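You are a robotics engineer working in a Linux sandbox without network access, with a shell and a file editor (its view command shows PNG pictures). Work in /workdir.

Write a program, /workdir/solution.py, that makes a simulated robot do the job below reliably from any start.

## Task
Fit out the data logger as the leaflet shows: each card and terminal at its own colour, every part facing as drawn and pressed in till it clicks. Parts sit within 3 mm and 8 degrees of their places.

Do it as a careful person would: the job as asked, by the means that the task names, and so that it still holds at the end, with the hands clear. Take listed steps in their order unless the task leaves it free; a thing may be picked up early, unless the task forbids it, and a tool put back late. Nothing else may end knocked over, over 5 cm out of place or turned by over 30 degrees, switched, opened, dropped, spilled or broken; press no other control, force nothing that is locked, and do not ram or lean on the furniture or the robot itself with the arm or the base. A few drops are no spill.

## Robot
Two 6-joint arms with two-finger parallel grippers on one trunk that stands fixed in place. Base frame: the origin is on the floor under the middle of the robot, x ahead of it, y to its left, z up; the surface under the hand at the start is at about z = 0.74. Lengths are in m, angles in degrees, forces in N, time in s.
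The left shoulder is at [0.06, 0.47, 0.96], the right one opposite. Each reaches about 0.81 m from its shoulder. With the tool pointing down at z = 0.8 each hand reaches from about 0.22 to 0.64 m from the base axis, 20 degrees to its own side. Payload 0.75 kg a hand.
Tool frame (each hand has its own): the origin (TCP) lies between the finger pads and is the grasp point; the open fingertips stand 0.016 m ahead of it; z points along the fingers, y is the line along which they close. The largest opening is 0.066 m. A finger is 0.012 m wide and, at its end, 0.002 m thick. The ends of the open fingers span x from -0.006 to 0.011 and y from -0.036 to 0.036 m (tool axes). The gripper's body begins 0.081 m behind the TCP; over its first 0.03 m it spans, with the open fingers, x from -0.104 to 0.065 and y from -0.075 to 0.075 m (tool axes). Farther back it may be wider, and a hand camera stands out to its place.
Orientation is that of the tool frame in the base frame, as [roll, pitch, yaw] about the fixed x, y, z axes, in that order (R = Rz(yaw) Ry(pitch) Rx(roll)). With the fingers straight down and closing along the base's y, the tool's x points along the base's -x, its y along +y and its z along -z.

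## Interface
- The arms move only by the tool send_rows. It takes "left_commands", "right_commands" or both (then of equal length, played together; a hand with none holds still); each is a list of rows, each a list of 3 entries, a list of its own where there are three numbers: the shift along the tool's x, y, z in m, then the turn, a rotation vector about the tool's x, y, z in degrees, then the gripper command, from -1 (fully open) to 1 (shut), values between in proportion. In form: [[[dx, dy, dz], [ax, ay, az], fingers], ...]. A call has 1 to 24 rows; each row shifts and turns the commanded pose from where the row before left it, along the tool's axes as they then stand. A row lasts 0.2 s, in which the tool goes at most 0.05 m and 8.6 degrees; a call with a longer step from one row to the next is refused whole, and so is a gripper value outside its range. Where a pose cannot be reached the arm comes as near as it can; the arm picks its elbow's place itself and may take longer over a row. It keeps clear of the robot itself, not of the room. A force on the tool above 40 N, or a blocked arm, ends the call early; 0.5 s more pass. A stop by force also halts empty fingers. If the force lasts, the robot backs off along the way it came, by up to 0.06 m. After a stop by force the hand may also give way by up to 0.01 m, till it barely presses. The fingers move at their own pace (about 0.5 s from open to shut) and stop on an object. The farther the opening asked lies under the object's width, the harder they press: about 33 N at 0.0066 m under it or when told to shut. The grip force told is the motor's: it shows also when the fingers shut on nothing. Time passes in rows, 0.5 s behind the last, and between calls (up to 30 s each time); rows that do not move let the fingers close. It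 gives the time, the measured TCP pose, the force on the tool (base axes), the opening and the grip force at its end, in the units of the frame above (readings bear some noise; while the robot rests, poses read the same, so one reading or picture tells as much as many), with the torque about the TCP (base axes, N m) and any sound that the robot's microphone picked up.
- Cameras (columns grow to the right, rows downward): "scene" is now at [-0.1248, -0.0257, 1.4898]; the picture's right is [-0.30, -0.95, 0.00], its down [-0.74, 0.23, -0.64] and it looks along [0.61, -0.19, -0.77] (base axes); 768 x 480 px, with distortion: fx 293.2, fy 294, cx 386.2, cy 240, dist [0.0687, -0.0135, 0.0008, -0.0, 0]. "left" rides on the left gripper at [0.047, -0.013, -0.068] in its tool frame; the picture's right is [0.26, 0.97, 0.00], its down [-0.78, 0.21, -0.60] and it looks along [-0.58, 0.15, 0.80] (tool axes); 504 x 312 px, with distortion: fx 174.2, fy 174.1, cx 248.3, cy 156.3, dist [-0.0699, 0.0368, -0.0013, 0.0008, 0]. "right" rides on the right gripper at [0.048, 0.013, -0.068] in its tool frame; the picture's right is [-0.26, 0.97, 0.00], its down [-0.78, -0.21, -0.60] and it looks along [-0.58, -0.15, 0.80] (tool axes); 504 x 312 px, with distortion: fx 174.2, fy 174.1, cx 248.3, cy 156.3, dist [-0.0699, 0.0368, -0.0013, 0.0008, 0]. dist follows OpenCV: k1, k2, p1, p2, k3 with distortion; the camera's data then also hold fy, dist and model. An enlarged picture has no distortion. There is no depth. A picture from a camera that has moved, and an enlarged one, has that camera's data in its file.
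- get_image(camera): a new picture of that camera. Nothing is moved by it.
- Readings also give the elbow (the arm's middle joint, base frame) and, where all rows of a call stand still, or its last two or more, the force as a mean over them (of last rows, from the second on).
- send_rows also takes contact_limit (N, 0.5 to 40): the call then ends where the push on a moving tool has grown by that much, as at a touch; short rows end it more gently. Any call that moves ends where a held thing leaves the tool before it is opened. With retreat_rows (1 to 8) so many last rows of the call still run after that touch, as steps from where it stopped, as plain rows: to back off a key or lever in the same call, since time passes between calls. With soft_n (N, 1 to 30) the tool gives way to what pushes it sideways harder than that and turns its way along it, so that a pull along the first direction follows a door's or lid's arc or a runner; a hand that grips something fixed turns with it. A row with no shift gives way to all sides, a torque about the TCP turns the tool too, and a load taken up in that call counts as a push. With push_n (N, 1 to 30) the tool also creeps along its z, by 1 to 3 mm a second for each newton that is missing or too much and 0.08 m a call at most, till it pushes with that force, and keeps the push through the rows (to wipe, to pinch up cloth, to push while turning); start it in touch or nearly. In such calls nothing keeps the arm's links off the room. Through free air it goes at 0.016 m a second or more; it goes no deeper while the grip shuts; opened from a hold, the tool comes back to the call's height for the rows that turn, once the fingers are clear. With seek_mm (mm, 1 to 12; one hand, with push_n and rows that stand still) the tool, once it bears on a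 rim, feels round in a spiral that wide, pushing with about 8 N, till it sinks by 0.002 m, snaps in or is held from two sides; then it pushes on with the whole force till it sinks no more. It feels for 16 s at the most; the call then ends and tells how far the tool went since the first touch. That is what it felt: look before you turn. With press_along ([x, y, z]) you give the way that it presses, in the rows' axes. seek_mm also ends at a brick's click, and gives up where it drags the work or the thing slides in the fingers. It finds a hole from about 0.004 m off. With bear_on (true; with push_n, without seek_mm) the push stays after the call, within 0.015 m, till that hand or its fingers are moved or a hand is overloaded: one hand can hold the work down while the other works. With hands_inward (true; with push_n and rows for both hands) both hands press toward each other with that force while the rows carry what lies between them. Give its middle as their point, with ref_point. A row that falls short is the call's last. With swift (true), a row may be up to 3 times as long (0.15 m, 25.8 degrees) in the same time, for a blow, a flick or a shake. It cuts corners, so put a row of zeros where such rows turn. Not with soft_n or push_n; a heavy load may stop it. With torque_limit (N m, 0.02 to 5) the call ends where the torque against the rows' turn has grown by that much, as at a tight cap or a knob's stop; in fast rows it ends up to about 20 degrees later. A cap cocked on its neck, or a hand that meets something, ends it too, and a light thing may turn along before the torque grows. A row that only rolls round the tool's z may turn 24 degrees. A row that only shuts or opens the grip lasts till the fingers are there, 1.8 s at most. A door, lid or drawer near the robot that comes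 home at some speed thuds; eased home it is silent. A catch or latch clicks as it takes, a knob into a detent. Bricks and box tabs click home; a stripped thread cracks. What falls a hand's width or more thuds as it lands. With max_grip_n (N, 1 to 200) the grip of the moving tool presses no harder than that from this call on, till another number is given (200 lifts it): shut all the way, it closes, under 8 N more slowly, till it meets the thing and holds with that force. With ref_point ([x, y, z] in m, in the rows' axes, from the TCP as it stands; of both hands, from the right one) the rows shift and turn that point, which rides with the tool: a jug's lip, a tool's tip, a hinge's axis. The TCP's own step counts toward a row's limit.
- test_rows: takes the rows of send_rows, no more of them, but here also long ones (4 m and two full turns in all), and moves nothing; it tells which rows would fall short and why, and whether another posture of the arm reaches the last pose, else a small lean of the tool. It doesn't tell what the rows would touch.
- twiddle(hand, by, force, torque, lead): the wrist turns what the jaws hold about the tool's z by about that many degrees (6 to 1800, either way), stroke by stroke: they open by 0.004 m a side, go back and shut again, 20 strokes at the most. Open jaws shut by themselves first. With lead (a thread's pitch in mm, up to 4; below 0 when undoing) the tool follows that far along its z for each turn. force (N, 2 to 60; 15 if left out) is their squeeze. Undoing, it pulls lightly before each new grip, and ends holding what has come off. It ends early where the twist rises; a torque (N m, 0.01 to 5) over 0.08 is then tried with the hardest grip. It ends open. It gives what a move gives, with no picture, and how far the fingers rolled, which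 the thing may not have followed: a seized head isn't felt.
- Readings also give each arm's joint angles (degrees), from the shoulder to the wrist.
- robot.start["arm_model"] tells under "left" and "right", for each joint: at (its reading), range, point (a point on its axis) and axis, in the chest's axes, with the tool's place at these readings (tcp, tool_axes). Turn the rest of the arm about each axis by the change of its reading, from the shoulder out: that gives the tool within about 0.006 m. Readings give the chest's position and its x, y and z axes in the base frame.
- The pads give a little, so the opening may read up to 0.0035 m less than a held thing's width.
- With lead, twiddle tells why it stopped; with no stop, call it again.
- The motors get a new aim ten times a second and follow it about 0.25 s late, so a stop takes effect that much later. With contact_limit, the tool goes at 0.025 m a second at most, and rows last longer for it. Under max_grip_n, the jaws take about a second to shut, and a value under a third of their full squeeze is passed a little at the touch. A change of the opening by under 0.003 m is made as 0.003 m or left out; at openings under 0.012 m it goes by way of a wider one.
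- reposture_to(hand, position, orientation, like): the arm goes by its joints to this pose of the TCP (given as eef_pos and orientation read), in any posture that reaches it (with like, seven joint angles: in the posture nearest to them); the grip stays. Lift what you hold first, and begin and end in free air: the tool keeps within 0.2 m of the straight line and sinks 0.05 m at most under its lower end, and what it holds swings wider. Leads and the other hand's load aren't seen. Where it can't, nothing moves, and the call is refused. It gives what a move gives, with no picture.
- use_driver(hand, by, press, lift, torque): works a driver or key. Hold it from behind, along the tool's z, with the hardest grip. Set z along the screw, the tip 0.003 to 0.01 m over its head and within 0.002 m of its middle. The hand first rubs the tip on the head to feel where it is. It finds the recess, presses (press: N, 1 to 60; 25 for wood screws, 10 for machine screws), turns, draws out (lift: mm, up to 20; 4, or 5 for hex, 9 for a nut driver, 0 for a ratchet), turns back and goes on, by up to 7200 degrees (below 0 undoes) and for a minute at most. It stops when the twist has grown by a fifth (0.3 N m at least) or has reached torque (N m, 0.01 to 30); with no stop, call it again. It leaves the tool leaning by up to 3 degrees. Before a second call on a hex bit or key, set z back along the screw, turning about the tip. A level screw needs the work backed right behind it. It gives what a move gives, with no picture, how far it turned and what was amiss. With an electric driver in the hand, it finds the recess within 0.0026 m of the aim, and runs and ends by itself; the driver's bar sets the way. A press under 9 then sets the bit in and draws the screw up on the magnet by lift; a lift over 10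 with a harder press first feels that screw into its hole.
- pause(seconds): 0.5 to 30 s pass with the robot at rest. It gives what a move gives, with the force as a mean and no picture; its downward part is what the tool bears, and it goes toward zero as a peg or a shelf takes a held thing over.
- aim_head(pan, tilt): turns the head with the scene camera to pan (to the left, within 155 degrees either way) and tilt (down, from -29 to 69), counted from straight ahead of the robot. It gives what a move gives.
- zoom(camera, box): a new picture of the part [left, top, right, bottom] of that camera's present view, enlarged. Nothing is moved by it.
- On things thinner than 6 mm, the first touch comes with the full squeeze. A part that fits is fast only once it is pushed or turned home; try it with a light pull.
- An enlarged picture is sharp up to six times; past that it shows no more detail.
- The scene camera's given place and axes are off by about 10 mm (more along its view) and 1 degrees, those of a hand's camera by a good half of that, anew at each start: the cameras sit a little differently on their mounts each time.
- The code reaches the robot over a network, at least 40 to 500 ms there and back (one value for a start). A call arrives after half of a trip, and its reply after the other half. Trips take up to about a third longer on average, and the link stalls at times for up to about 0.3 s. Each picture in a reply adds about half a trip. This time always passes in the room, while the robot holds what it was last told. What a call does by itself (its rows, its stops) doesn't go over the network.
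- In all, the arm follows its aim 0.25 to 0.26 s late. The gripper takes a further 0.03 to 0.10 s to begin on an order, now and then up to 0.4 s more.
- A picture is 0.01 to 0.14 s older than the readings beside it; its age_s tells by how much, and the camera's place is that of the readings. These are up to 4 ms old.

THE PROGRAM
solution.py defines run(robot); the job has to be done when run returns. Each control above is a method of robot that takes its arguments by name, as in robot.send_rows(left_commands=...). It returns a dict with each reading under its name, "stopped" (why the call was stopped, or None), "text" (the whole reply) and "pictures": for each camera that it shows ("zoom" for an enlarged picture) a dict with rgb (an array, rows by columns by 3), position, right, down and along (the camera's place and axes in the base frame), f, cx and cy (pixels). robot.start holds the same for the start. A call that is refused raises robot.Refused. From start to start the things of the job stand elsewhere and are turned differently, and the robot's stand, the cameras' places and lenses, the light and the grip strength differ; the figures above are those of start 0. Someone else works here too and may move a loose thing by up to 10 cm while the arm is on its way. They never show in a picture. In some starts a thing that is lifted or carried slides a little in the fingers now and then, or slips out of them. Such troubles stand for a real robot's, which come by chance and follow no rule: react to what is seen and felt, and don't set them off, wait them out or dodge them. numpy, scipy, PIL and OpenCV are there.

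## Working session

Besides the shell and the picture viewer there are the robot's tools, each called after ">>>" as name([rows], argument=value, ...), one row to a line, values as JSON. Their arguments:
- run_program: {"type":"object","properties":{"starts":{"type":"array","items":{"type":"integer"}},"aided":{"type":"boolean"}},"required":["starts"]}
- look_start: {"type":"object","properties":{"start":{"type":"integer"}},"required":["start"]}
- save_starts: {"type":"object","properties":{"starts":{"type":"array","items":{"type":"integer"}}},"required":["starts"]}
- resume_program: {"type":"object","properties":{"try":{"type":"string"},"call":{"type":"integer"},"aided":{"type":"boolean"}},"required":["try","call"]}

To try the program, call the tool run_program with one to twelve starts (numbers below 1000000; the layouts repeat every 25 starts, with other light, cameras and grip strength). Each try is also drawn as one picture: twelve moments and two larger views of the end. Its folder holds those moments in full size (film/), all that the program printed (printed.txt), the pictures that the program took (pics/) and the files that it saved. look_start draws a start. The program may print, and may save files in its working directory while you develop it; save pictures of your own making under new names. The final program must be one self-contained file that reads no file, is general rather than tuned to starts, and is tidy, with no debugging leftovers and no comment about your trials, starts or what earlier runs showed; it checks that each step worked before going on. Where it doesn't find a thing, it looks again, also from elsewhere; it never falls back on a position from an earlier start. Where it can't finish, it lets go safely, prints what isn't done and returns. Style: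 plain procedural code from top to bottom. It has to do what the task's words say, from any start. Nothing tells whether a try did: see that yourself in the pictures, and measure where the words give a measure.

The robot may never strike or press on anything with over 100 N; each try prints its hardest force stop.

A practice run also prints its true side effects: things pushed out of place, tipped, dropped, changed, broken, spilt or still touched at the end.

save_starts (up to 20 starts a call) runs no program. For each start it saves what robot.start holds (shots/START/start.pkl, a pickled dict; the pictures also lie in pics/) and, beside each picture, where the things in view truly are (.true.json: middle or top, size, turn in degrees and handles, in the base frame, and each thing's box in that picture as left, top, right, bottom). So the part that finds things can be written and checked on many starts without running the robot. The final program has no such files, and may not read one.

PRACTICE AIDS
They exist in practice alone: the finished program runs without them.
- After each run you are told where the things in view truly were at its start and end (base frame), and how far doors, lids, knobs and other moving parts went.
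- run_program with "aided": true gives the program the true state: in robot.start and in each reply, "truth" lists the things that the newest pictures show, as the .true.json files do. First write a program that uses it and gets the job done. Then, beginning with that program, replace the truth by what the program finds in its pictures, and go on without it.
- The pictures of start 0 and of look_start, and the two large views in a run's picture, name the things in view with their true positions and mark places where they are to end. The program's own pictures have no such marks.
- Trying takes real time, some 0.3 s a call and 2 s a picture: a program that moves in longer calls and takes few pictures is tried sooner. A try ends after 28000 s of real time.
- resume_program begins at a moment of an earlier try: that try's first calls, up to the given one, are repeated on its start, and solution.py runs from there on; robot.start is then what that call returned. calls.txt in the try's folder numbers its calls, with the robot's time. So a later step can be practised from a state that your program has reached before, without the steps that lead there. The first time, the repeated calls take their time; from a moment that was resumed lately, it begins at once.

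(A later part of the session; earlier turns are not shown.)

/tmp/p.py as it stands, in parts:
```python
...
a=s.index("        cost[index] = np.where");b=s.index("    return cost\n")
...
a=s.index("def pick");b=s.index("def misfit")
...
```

```bash
cd /workdir; ls runs | tail -20; cat dev/pr.sh; grep -n "sink\|at rim\|sunk\|at grip\|misfit\|heard\|stop" runs/022_start0/printed.txt | sed -n 1,75p | cut -c1-170; grep -n reposture runs/022_start0/calls.txt | head -5; sed -n 1,14p runs/022_start0/calls.txt | cut -c1-200
```

```text
018_start1
018_start5
019_start1
019_start5
020_start0
020_start10
020_start2
020_start3
020_start4
020_start6
020_start7
020_start8
021_start0
022_start0
022_start1
022_start7
023_start1
023_start7
024_start1
024_start7
#!/bin/bash
# pr.sh RUNDIR from to : compact log
grep -v "^    sink\|travel\|raise\|bearings\|twins\|  held\|^   *\.$" /workdir/runs/$1*/printed.txt | sed -e 's/; the commanded pose is now the measured one//; s/stopped in row [0-9]* (\(left\|right\) hand): //; s/it sank and bears again, or is held from two sides/sank/; s/ (the readings are from after the stop)//; s/  */ /g' | cut -c1-150 | sed -n "${2:-1},${3:-9999}p"
40:    sink [2.4 6.3] [-1.   2.2  6.3] [0.2 0.4 0.3] [-4.1  2.7  1.2] [-0.2 -0.3 -0.9  0.4 -0.1 -0.6]
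41:    sink [2.3 2.2] [-0.8  2.1  2.2] [0.3 0.6 0.4] [-2.8  3.   2.1] [-0.1 -0.3 -0.9 -0.1 -0.3 -0.3]
42:    sink [0.6 2.2] [0.6 0.1 2.2] [-0.1  0.3  0.2] [-1.7  2.7  2.3] [-0.  -0.4 -0.7  0.1 -0.2 -0.6]
43:    sink [0.9 1.6] [ 0.9 -0.1  1.6] [-0.   0.2  0.1] [-2.3  1.7  2.3] [ 0.  -0.3 -0.7  0.2 -0.1 -0.6]
44:    sink [1.3 1.9] [ 1.3 -0.3  1.9] [-0.1  0.1  0.1] [0.3 0.1 1.7] [ 0.1 -0.3 -0.7  0.6  0.2 -0.9]
45:    sink [0.7 0.8] [-0.7 -0.1  0.8] [0.5 0.5 0. ] [-2.6  1.3  1.1] [ 0.  -0.2 -0.6 -0.3  0.   0.3]
46:    sink [ 0.8 -0.9] [-0.7  0.3 -0.9] [0.6 0.6 0.1] [-2.9  2.5  2. ] [-0.1 -0.4 -0.6 -0.5 -0.1  0.5]
47:    sink [0.2 0. ] [ 0.2 -0.2  0. ] [0.1 0.3 0.3] [-2.9  0.9  1.7] [-0.1 -0.3 -0.6 -0.2 -0.2  0. ]
48:    sink [ 0.7 11.4] [ 0.5 -0.4 11.4] [0.1 0.1 0.3] [-0.8  2.   2.2] [-0.1 -0.4 -0.6  0.4 -0.3 -0.8]
49:    sink [0.8 4.8] [-0.3 -0.7  4.8] [ 0.2  0.5 -0. ] [-2.1  3.1  1.6] [-0.1 -0.5 -0.7  0.6 -0.1 -0.8]
50:    sink [0.3 0.6] [-0.2  0.2  0.6] [0.4 0.8 0.1] [-2.5  2.4  1. ] [-0.1 -0.5 -0.5 -0.2 -0.2  0.1]
51:  at grip [-0.2  0.2  0.6] [0.4 0.8 0.1]
60:  misfit [ 1.7 51.4] [-0.3 -1.   0.5]
61:    sink [ 1.7 16.5] [ 1.7  0.3 17. ] [ 0.  -0.7  0. ] [-4.7  6.   0.8] [-0.1 -0.2 -1.4  0.1  0.4 -0.4]
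62:    sink [1.4 9.8] [ 1.1  0.8 10.1] [ 0.1 -0.4  0.2] [-3.8  5.6 -0.1] [-0.1 -0.2 -1.4  0.3  0.3 -0.6]
63:    sink [0.6 4.3] [0.5 0.3 4.4] [ 0.1 -0.1  0.1] [-1.1  1.3  1.9] [-0.1 -0.1 -1.4  0.2  0.3 -0.4]
64:    sink [0.5 1.4] [ 0.3 -0.3  1.5] [-0.1 -0.   0.2] [-1.1  1.7  1.3] [-0.   0.  -1.4  0.1  0.3 -0.6]
65:    sink [ 0.9 -3.5] [-0.8  0.3 -3.3] [0.3 0.4 0.2] [-6.  10.5 -0.2] [-0.  -0.5 -0.8 -0.1 -0.  -0.3]
68:  misfit [ 2.3 23.4] [ 0.8  1.1 -0. ]
69:    sink [1.4 1.2] [-0.3  1.3  1.8] [1.  1.1 0.1] [-5.6  8.8  0.8] [-0.  -0.6 -0.7 -0.5 -0.2  0.3]
70:    sink [1.8 2.3] [1.6 0.6 2.6] [0.5 0.6 0.5] [-0.1  0.2  1.6] [ 0.2 -0.6 -0.5 -0.4 -0.2  0.1]
71:    sink [2.  2.3] [1.9 0.3 2.5] [0.4 0.5 0.5] [-1.  -1.3  3.4] [ 0.3 -0.5 -0.5 -0.4  0.1 -0. ]
72:    sink [0.8 0.4] [0.6 0.4 0.7] [0.5 0.6 0.5] [-0.3  1.6  1.2] [ 0.3 -0.5 -0.8 -0.4  0.3 -0.1]
73:    sink [0.7 0.1] [-0.4 -0.3  0.4] [0.6 0.6 0.5] [-4.3  6.8  1.5] [ 0.3 -0.5 -0.7 -0.5  0.2 -0. ]
74:    sink [ 0.6 -0.7] [ 0.3 -0.  -0.4] [0.8 0.6 0.6] [-5.4  8.2  1.1] [ 0.2 -0.9  0.1 -0.7 -0.3  0.4]
75:  at rim [0.6 0.8]
76:    sink [ 1.1 19.9] [ 0.9 -0.1 20.1] [0.6 0.4 0.6] [-1.   0.7  2.5] [ 0.2 -0.6 -0.1 -0.5 -0.3  0.2]
77:    sink [ 0.9 17.8] [ 0.7  0.1 18. ] [0.6 0.4 0.7] [ 2.1 -1.5  1.8] [ 0.2 -0.4 -0.4 -0.4 -0.2  0.1]
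78:    sink [ 1.1 17.8] [ 1.   0.2 18. ] [0.8 0.3 0.7] [-1.9  1.3  3. ] [ 0.1 -0.3 -0.2 -0.3 -0.5  0.3]
79:    sink [ 1.6 17.5] [ 1.5  0.3 17.6] [1.  0.1 0.5] [-5.7  7.5  5.2] [ 0.1 -0.1 -0.3 -0.1 -0.5  0.4]
80:    sink [ 1.7 17.6] [ 1.6  0.2 17.6] [ 1.1 -0.   0.5] [-6.1  8.3  7.6] [ 0.1 -0.  -0.1 -0.1 -0.7  0.7]
81:  sunk to [ 1.7 17.6]
82:  stop: stopped in row 6 (left hand): it sank and bears again, or is held from two sides; the commanded pose is now the measured one [-5.1  8.2  1.1]
85:  misfit [ 0.7 -3. ] [ 1.2 -1.4  0.1]
95:    sink [ 3.5 -1.1] [-1.8 -3.  -1.1] [-1.   1.7 -0.5] [-4.7 -5.3  1.3] [-0.  -0.6 -0.5 -0.6 -0.5  0.2]
96:    sink [ 0.6 14.3] [ 0.6 -0.1 14.3] [-0.2  0.8 -0.1] [-1.1 -0.5  2.5] [ 0.  -0.2 -0.6 -0.5  0.   0.2]
97:    sink [ 0.9 10.3] [ 0.2  0.9 10.3] [-0.1  0.5 -0.3] [1.1 1.3 1.3] [-0.  -0.1 -0.9 -0.2  0.3 -0.3]
98:    sink [ 2.2 -0.5] [-2.1 -0.3 -0.5] [-1.   1.  -0.4] [-6.6 -8.5  0.7] [-0.2 -0.6 -0.7 -0.4 -0.2 -0. ]
99:    sink [ 2.1 -0.7] [-1.1  1.8 -0.7] [-0.4  0.9 -0.4] [2.  3.5 1.6] [-0.3 -0.7 -0.3 -0.7 -0.1  0.1]
100:    sink [ 1.4 -1.4] [-0.8  1.1 -1.4] [-0.6  0.7 -0.4] [2.1 3.2 0.9] [-0.4 -0.8 -0.4 -0.7  0.   0.1]
101:  at grip [-0.8  1.1 -1.4] [-0.6  0.7 -0.4]
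116:  misfit [10.  45.8] [ 1.1 -4.8  0.5]
117:    sink [2.3 8.1] [ 1.6  0.9 10.6] [ 1.4 -3.4  1.2] [ 5.6  7.  -3. ] [-0.1 -2.5  0.4 -0.3 -0.4  0.3]
118:    sink [1.1 5. ] [-0.1  0.8  6.7] [ 1.3 -2.3  0.6] [-5.5 -6.4  0.2] [-0.2 -0.7 -0.5 -0.1 -0.2 -0.1]
119:    sink [ 2.3 -0.5] [-1.3  1.5  0.6] [ 0.9 -1.4  0.7] [-6.4 -7.5 -0.1] [-0.3 -0.5 -0.9 -0.1  0.2 -0.2]
120:    sink [ 2.1 -1.3] [-2.   0.5 -0.7] [ 0.6 -0.7  0.4] [-5.5 -7.5  0.6] [-0.4 -0.4 -1.1 -0.2  0.1 -0.2]
123:  misfit [ 3.4 32.4] [ 0.6 -3.2  0.3]
124:    sink [0.3 2.3] [0.2 0.  3.8] [ 0.3 -2.1 -0.1] [-7.3 -7.5 -1.2] [-0.3 -0.4 -0.8 -0.2 -0.2 -0.3]
125:    sink [ 0.4 -0.6] [ 0.2 -0.3  0.3] [ 0.1 -1.2  0. ] [-6.2 -7.2  0.2] [-0.3 -0.6 -0.5 -0.2 -0.5 -0.1]
126:  at rim [0.4 0.9]
127:    sink [ 0.9 22.8] [-0.5 -0.6 23.5] [-0.1 -1.  -0. ] [-6.  -6.4  0.9] [-0.3 -0.6 -0.5 -0.3 -0.7  0. ]
128:    sink [ 0.4 22. ] [-0.3 -0.  22.7] [-0. -1.  0.] [-3.8 -3.8  0.3] [-0.3 -0.5 -0.4 -0.4 -0.7  0.2]
129:    sink [ 0.9 21.1] [ 0.1  0.9 21.9] [ 0.1 -1.1 -0. ] [-8.9 -8.7  4.3] [-0.4 -0.5 -0.2 -0.4 -0.8  0.1]
130:    sink [ 2.1 21. ] [ 0.4  2.  21.9] [ 0.1 -1.3  0.1] [-10.8  -8.9   7.1] [-0.5 -0.3 -0.1 -0.2 -0.9  0.1]
131:    sink [ 2.9 20.8] [ 0.4  2.8 21.8] [ 0.1 -1.4  0. ] [-7.8 -5.6  8.5] [-0.6 -0.2 -0.  -0.2 -1.   0.1]
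132:  sunk to [ 2.9 20.8]
133:  heard snap
134:  stop: stopped in row 6 (right hand): it sank and bears again, or is held from two sides; the commanded pose is now the measured one [-3.9 -3.5  1.6]
146:    sink [ 1.5 11.9] [ 0.5 -1.4 11.9] [ 1.1 -0.1  0.5] [-3.2  2.8  2.6] [-0.4 -0.2 -0.8  0.5  0.5 -0.4]
147:    sink [1.5 1.9] [1.3 0.8 1.9] [0.8 0.2 0.3] [-5.9  2.3  1.5] [-0.2 -0.4 -0.6  0.5  0.3 -0.4]
148:    sink [2.  2.8] [ 2.  -0.3  2.8] [ 0.4 -0.2  0.1] [0.9 0.6 1.1] [-0.3 -0.5 -0.4  0.3  0.4 -0.1]
149:    sink [1.9 2.6] [ 1.9 -0.4  2.6] [ 0.3 -0.2  0.1] [-2.1  0.6  1.2] [-0.3 -0.4 -0.4  0.2  0.8 -0. ]
150:    sink [1.6 1.4] [-1.6 -0.1  1.4] [ 0.4  0.6 -0.5] [-3.4  1.3  2.7] [-0.3 -0.4 -0.4  0.6  0.3 -0.5]
151:    sink [1.4 1.7] [-1.1 -0.9  1.7] [-0.2  0.3 -0.4] [ 0.9 -1.2  1.2] [-0.4 -0.3 -0.7 -0.1  0.2  0.1]
152:    sink [1.3 1.4] [-1.1 -0.7  1.4] [-0.2  0.3 -0.4] [ 0.3 -0.1  2.5] [-0.4 -0.3 -0.7 -0.2  0.1  0.1]
153:    sink [0.5 1.1] [0.3 0.4 1.1] [-0.1  0.  -0.2] [ 0.8 -0.9  1.8] [-0.3 -0.4 -0.7 -0.2  0.1  0.3]
154:    sink [1. 0.] [-0.4  0.9  0. ] [-0.1  0.1 -0.2] [ 1.2 -0.8  1.6] [-0.1 -0.3 -0.9 -0.3  0.1  0.6]
155:    sink [ 0.9 -0.3] [-0.3  0.9 -0.3] [-0.1  0.1 -0.2] [-1.5  0.8  1.6] [-0.1 -0.3 -0.9 -0.3 -0.   0.6]
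156:    sink [ 0.9 -1.5] [ 0.7  0.6 -1.5] [0.4 0.  0.2] [-0.8  1.3  1.3] [-0.1 -0.3 -0.8  0.1  0.3  0.1]
157:    sink [ 0.8 11.6] [ 0.7  0.4 11.6] [ 0.4 -0.1  0.1] [-1.6  1.3  2.4] [-0.1 -0.  -0.9  0.3  0.3 -0.1]
158:    sink [0.9 8.3] [0.9 0.1 8.3] [ 0.1 -0.4  0.1] [1.3 1.3 1.6] [-0.1  0.1 -1.   0.1  0.4  0.3]
159:    sink [ 1.3 -0.7] [-1.1  0.8 -0.7] [0.5 0.5 0.1] [-5.7  2.1  2.5] [-0.1 -0.2 -1.   0.4  0.4 -0.1]
160:    sink [ 0.5 -0.7] [-0.5 -0.  -0.7] [0.2 0.3 0.1] [-4.2  2.1  2.9] [-0.2 -0.2 -1.   0.3  0.4 -0.2]
161:  at grip [-0.5 -0.  -0.7] [0.2 0.3 0.1]
175:  misfit [ 5.7 45.9] [-3.3  0.4 -0.6]
1:1 1.5 s reposture_to
3:3 3.4 s reposture_to
78:78 146.8 s reposture_to
123:123 220.9 s reposture_to
182:182 303.9 s reposture_to
1 1.5 s reposture_to
2 1.7 s zoom
3 3.4 s reposture_to
4 3.7 s zoom
5 5.2 s aim_head
6 5.5 s get_image
7 5.9 s zoom
8 7.2 s zoom
9 7.6 s zoom
10 8.6 s zoom
11 9.0 s zoom
12 9.4 s zoom
13 10.4 s zoom
14 12.1 s zoom
```

```bash
cd /workdir; cat > dev/fz.py <<'E'
import re,sys,numpy as np
for r in sys.argv[1:]:
    rows=[]
    for l in open(f'/workdir/runs/{r}/printed.txt'):
        if l.startswith('    sink'):
            v=[float(x) for x in re.findall(r'-?\d+\.?\d*',l)]
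            rows.append(v)
        else: rows.append(None)
    A=np.array([b+[a[1]-b[1]] for a,b in zip(rows,rows[1:]) if a and b and len(b)==17 and len(a)==17])
    m=(A[:,-1]>2.0)&(A[:,-1]<12)
    print(r,len(A),m.sum(),'Fz pct',np.percentile(A[m,10],[5,25,50,75,90,97]).round(1),'c-q sh',np.percentile(A[m,12],[5,25,50,75,95]).round(1),'el',np.percentile(A[m,13],[5,25,50,75,95]).round(1))
E
python3 dev/fz.py 022_start0 022_start1 022_start7; cat src/t4.py | head -60
```

```text
022_start0 492 126 Fz pct [0.1 1.1 1.7 2.2 2.5 3. ] c-q sh [-0.8 -0.6 -0.4 -0.3 -0.1] el [-1.4 -0.8 -0.5 -0.3  0.3]
022_start1 63 21 Fz pct [0.3 1.1 1.8 2.3 2.7 3. ] c-q sh [-0.8 -0.7 -0.5  2.1  2.6] el [-1.4 -0.6 -0.5 -0.3 -0.2]
022_start7 1271 315 Fz pct [-2.3  0.8  1.6  2.3  3.1  5.9] c-q sh [-2.  -0.6 -0.4 -0.2  2.2] el [-4.2 -0.8 -0.5 -0.2  0.2]
STIFFNESS = np.array([6, 4.8, 4, 1, 2.5, 1])
DATA = []
EXTRA = dict(data=DATA)
def rec(hand, reply, tag, **k):
    arm = ARMS[hand]
    DATA.append(dict(tag=tag, hand=hand, c=solve_joints(hand, arm['aim']), q=arm['q'], W=np.r_[reply[hand + '_force'], reply[hand + '_torque']], **k))
def torque(hand, r):
    J0 = jacobian(hand, ARMS[hand]['q'])
    return np.degrees(J0[:3].T @ r[hand + '_force']) / 1000 + J0[3:].T @ r[hand + '_torque']
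def run(robot):
    note_reply(robot.start)
    yc = 5 if abs(robot.start['left_eef_pos'][0] - 0.3308) < 0.001 else -95
    for hand, s in SIDE.items():
        jump(robot, hand, joints_for(hand, shift(310, 480 * s, 1030) @ leaning(0, 0, 0)))
    for hand, s in SIDE.items():
        arm = ARMS[hand]
        set_fingers(robot, hand, 0)
        for xyz, head, lean, flip in (((551, 10 * s, 900), 0, 48, 0), ((493, 60 * s, 900), -60 * s, 40, 0)):
            T = shift(*xyz) @ leaning(head, lean, flip) @ shift(*-TIP)
            q0 = joints_for(hand, T)
            follow(robot, hand, [q0 - [0, 10, 0, 0, 0, 0], q0])
            for k in range(45):
                d = np.array([0.1, 0.15, 0.2, 0.3, 0.3, 0.3]) * RANDOM.normal(size=6) + [0, 0.9 * np.sin(k / 2.5), 0.5 * np.sin(k / 1.7), 0, 0, 0]
                c = q0 + arm['lead'] + d
                r = send(robot, hand, frames(hand, between(hand, solve_joints(hand, arm['aim']), c, 8))[6], 2); rec(hand, r, 'free')
        follow(robot, hand, [joints_for(hand, shift(310, 480 * s, 1030) @ leaning(0, 0, 0))])
        for xyz, head, lean, flip in {'left': [((450, yc + 130, 748), 0, 45, 0), ((400, 120, 740), -50, 20, 0)], 'right': [((350, -100, 740), 10, 30, 0)]}[hand]:
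            T = shift(*xyz) @ leaning(head, lean, flip) @ shift(*-TIP)
            follow(robot, hand, [joints_for(hand, shift(z=140) @ T)])
            follow(robot, hand, [joints_for(hand, shift(z=50) @ T)])
            behind = 0
            for k in range(30):
                z = tool_now(hand)[2, 3]
                r = steer(robot, hand, shift(z=z - 3 - T[2, 3]) @ T, np.array([TIP])); rec(hand, r, 'down')
                behind = behind + 1 if z - tool_now(hand)[2, 3] < 1 else 0
                if behind >= 2 and r[hand + '_force'][2] > 4.5: break
            q0 = arm['q']; T0 = tool_now(hand)
            J = jacobian(hand, q0); J[:3] += np.radians(np.cross(J[3:].T, T0[:3, :3] @ TIP)).T
            lead = solve_joints(hand, arm['aim']) - q0 + torque(hand, r) / STIFFNESS
            print(hand, xyz, 'lead', lead, 'q', q0, 'z', apply(T0, TIP))
            if np.abs(lead).max() < 3:
              for F in [(0, 0, -3), (0, 0, -6), (0, 0, -12), (4, 0, -12), (0, 4, -12), (-4, 0, -12), (0, -4, -12), (0, 0, -12), (0, 0, -20), (0, 0, -28), (8, 0, -25), (0, 8, -25), (-8, 0, -25), (0, -8, -25), (0, 0, -15), (0, 0, -5), (0, 0, 0)]:
                c = q0 + lead + np.degrees(J[:3].T @ F) / 1000 / STIFFNESS + STICTION * np.sign(-J[2]) * [0, 1, 0, 0, 0, 0]
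                r = send(robot, hand, frames(hand, between(hand, solve_joints(hand, arm['aim']), c, 4))[6], 2); rec(hand, r, 'load', F=F)
                print('   ', F, arm['force'], (apply(tool_now(hand), TIP) - apply(T0, TIP)).round(1), turn_of(tool_now(hand) @ inv(T0)).round(1))
                anchor(robot, hand)
            for k in range(8):
                z = tool_now(hand)[2, 3]
                r = steer(robot, hand, shift(z=z + 4 - T[2, 3]) @ T, np.array([TIP])); rec(hand, r, 'up')
            follow(robot, hand, [joints_for(hand, shift(z=140) @ T)])
        follow(robot, hand, [joints_for(hand, shift(310, 480 * s, 1030) @ leaning(0, 0, 0))])
```

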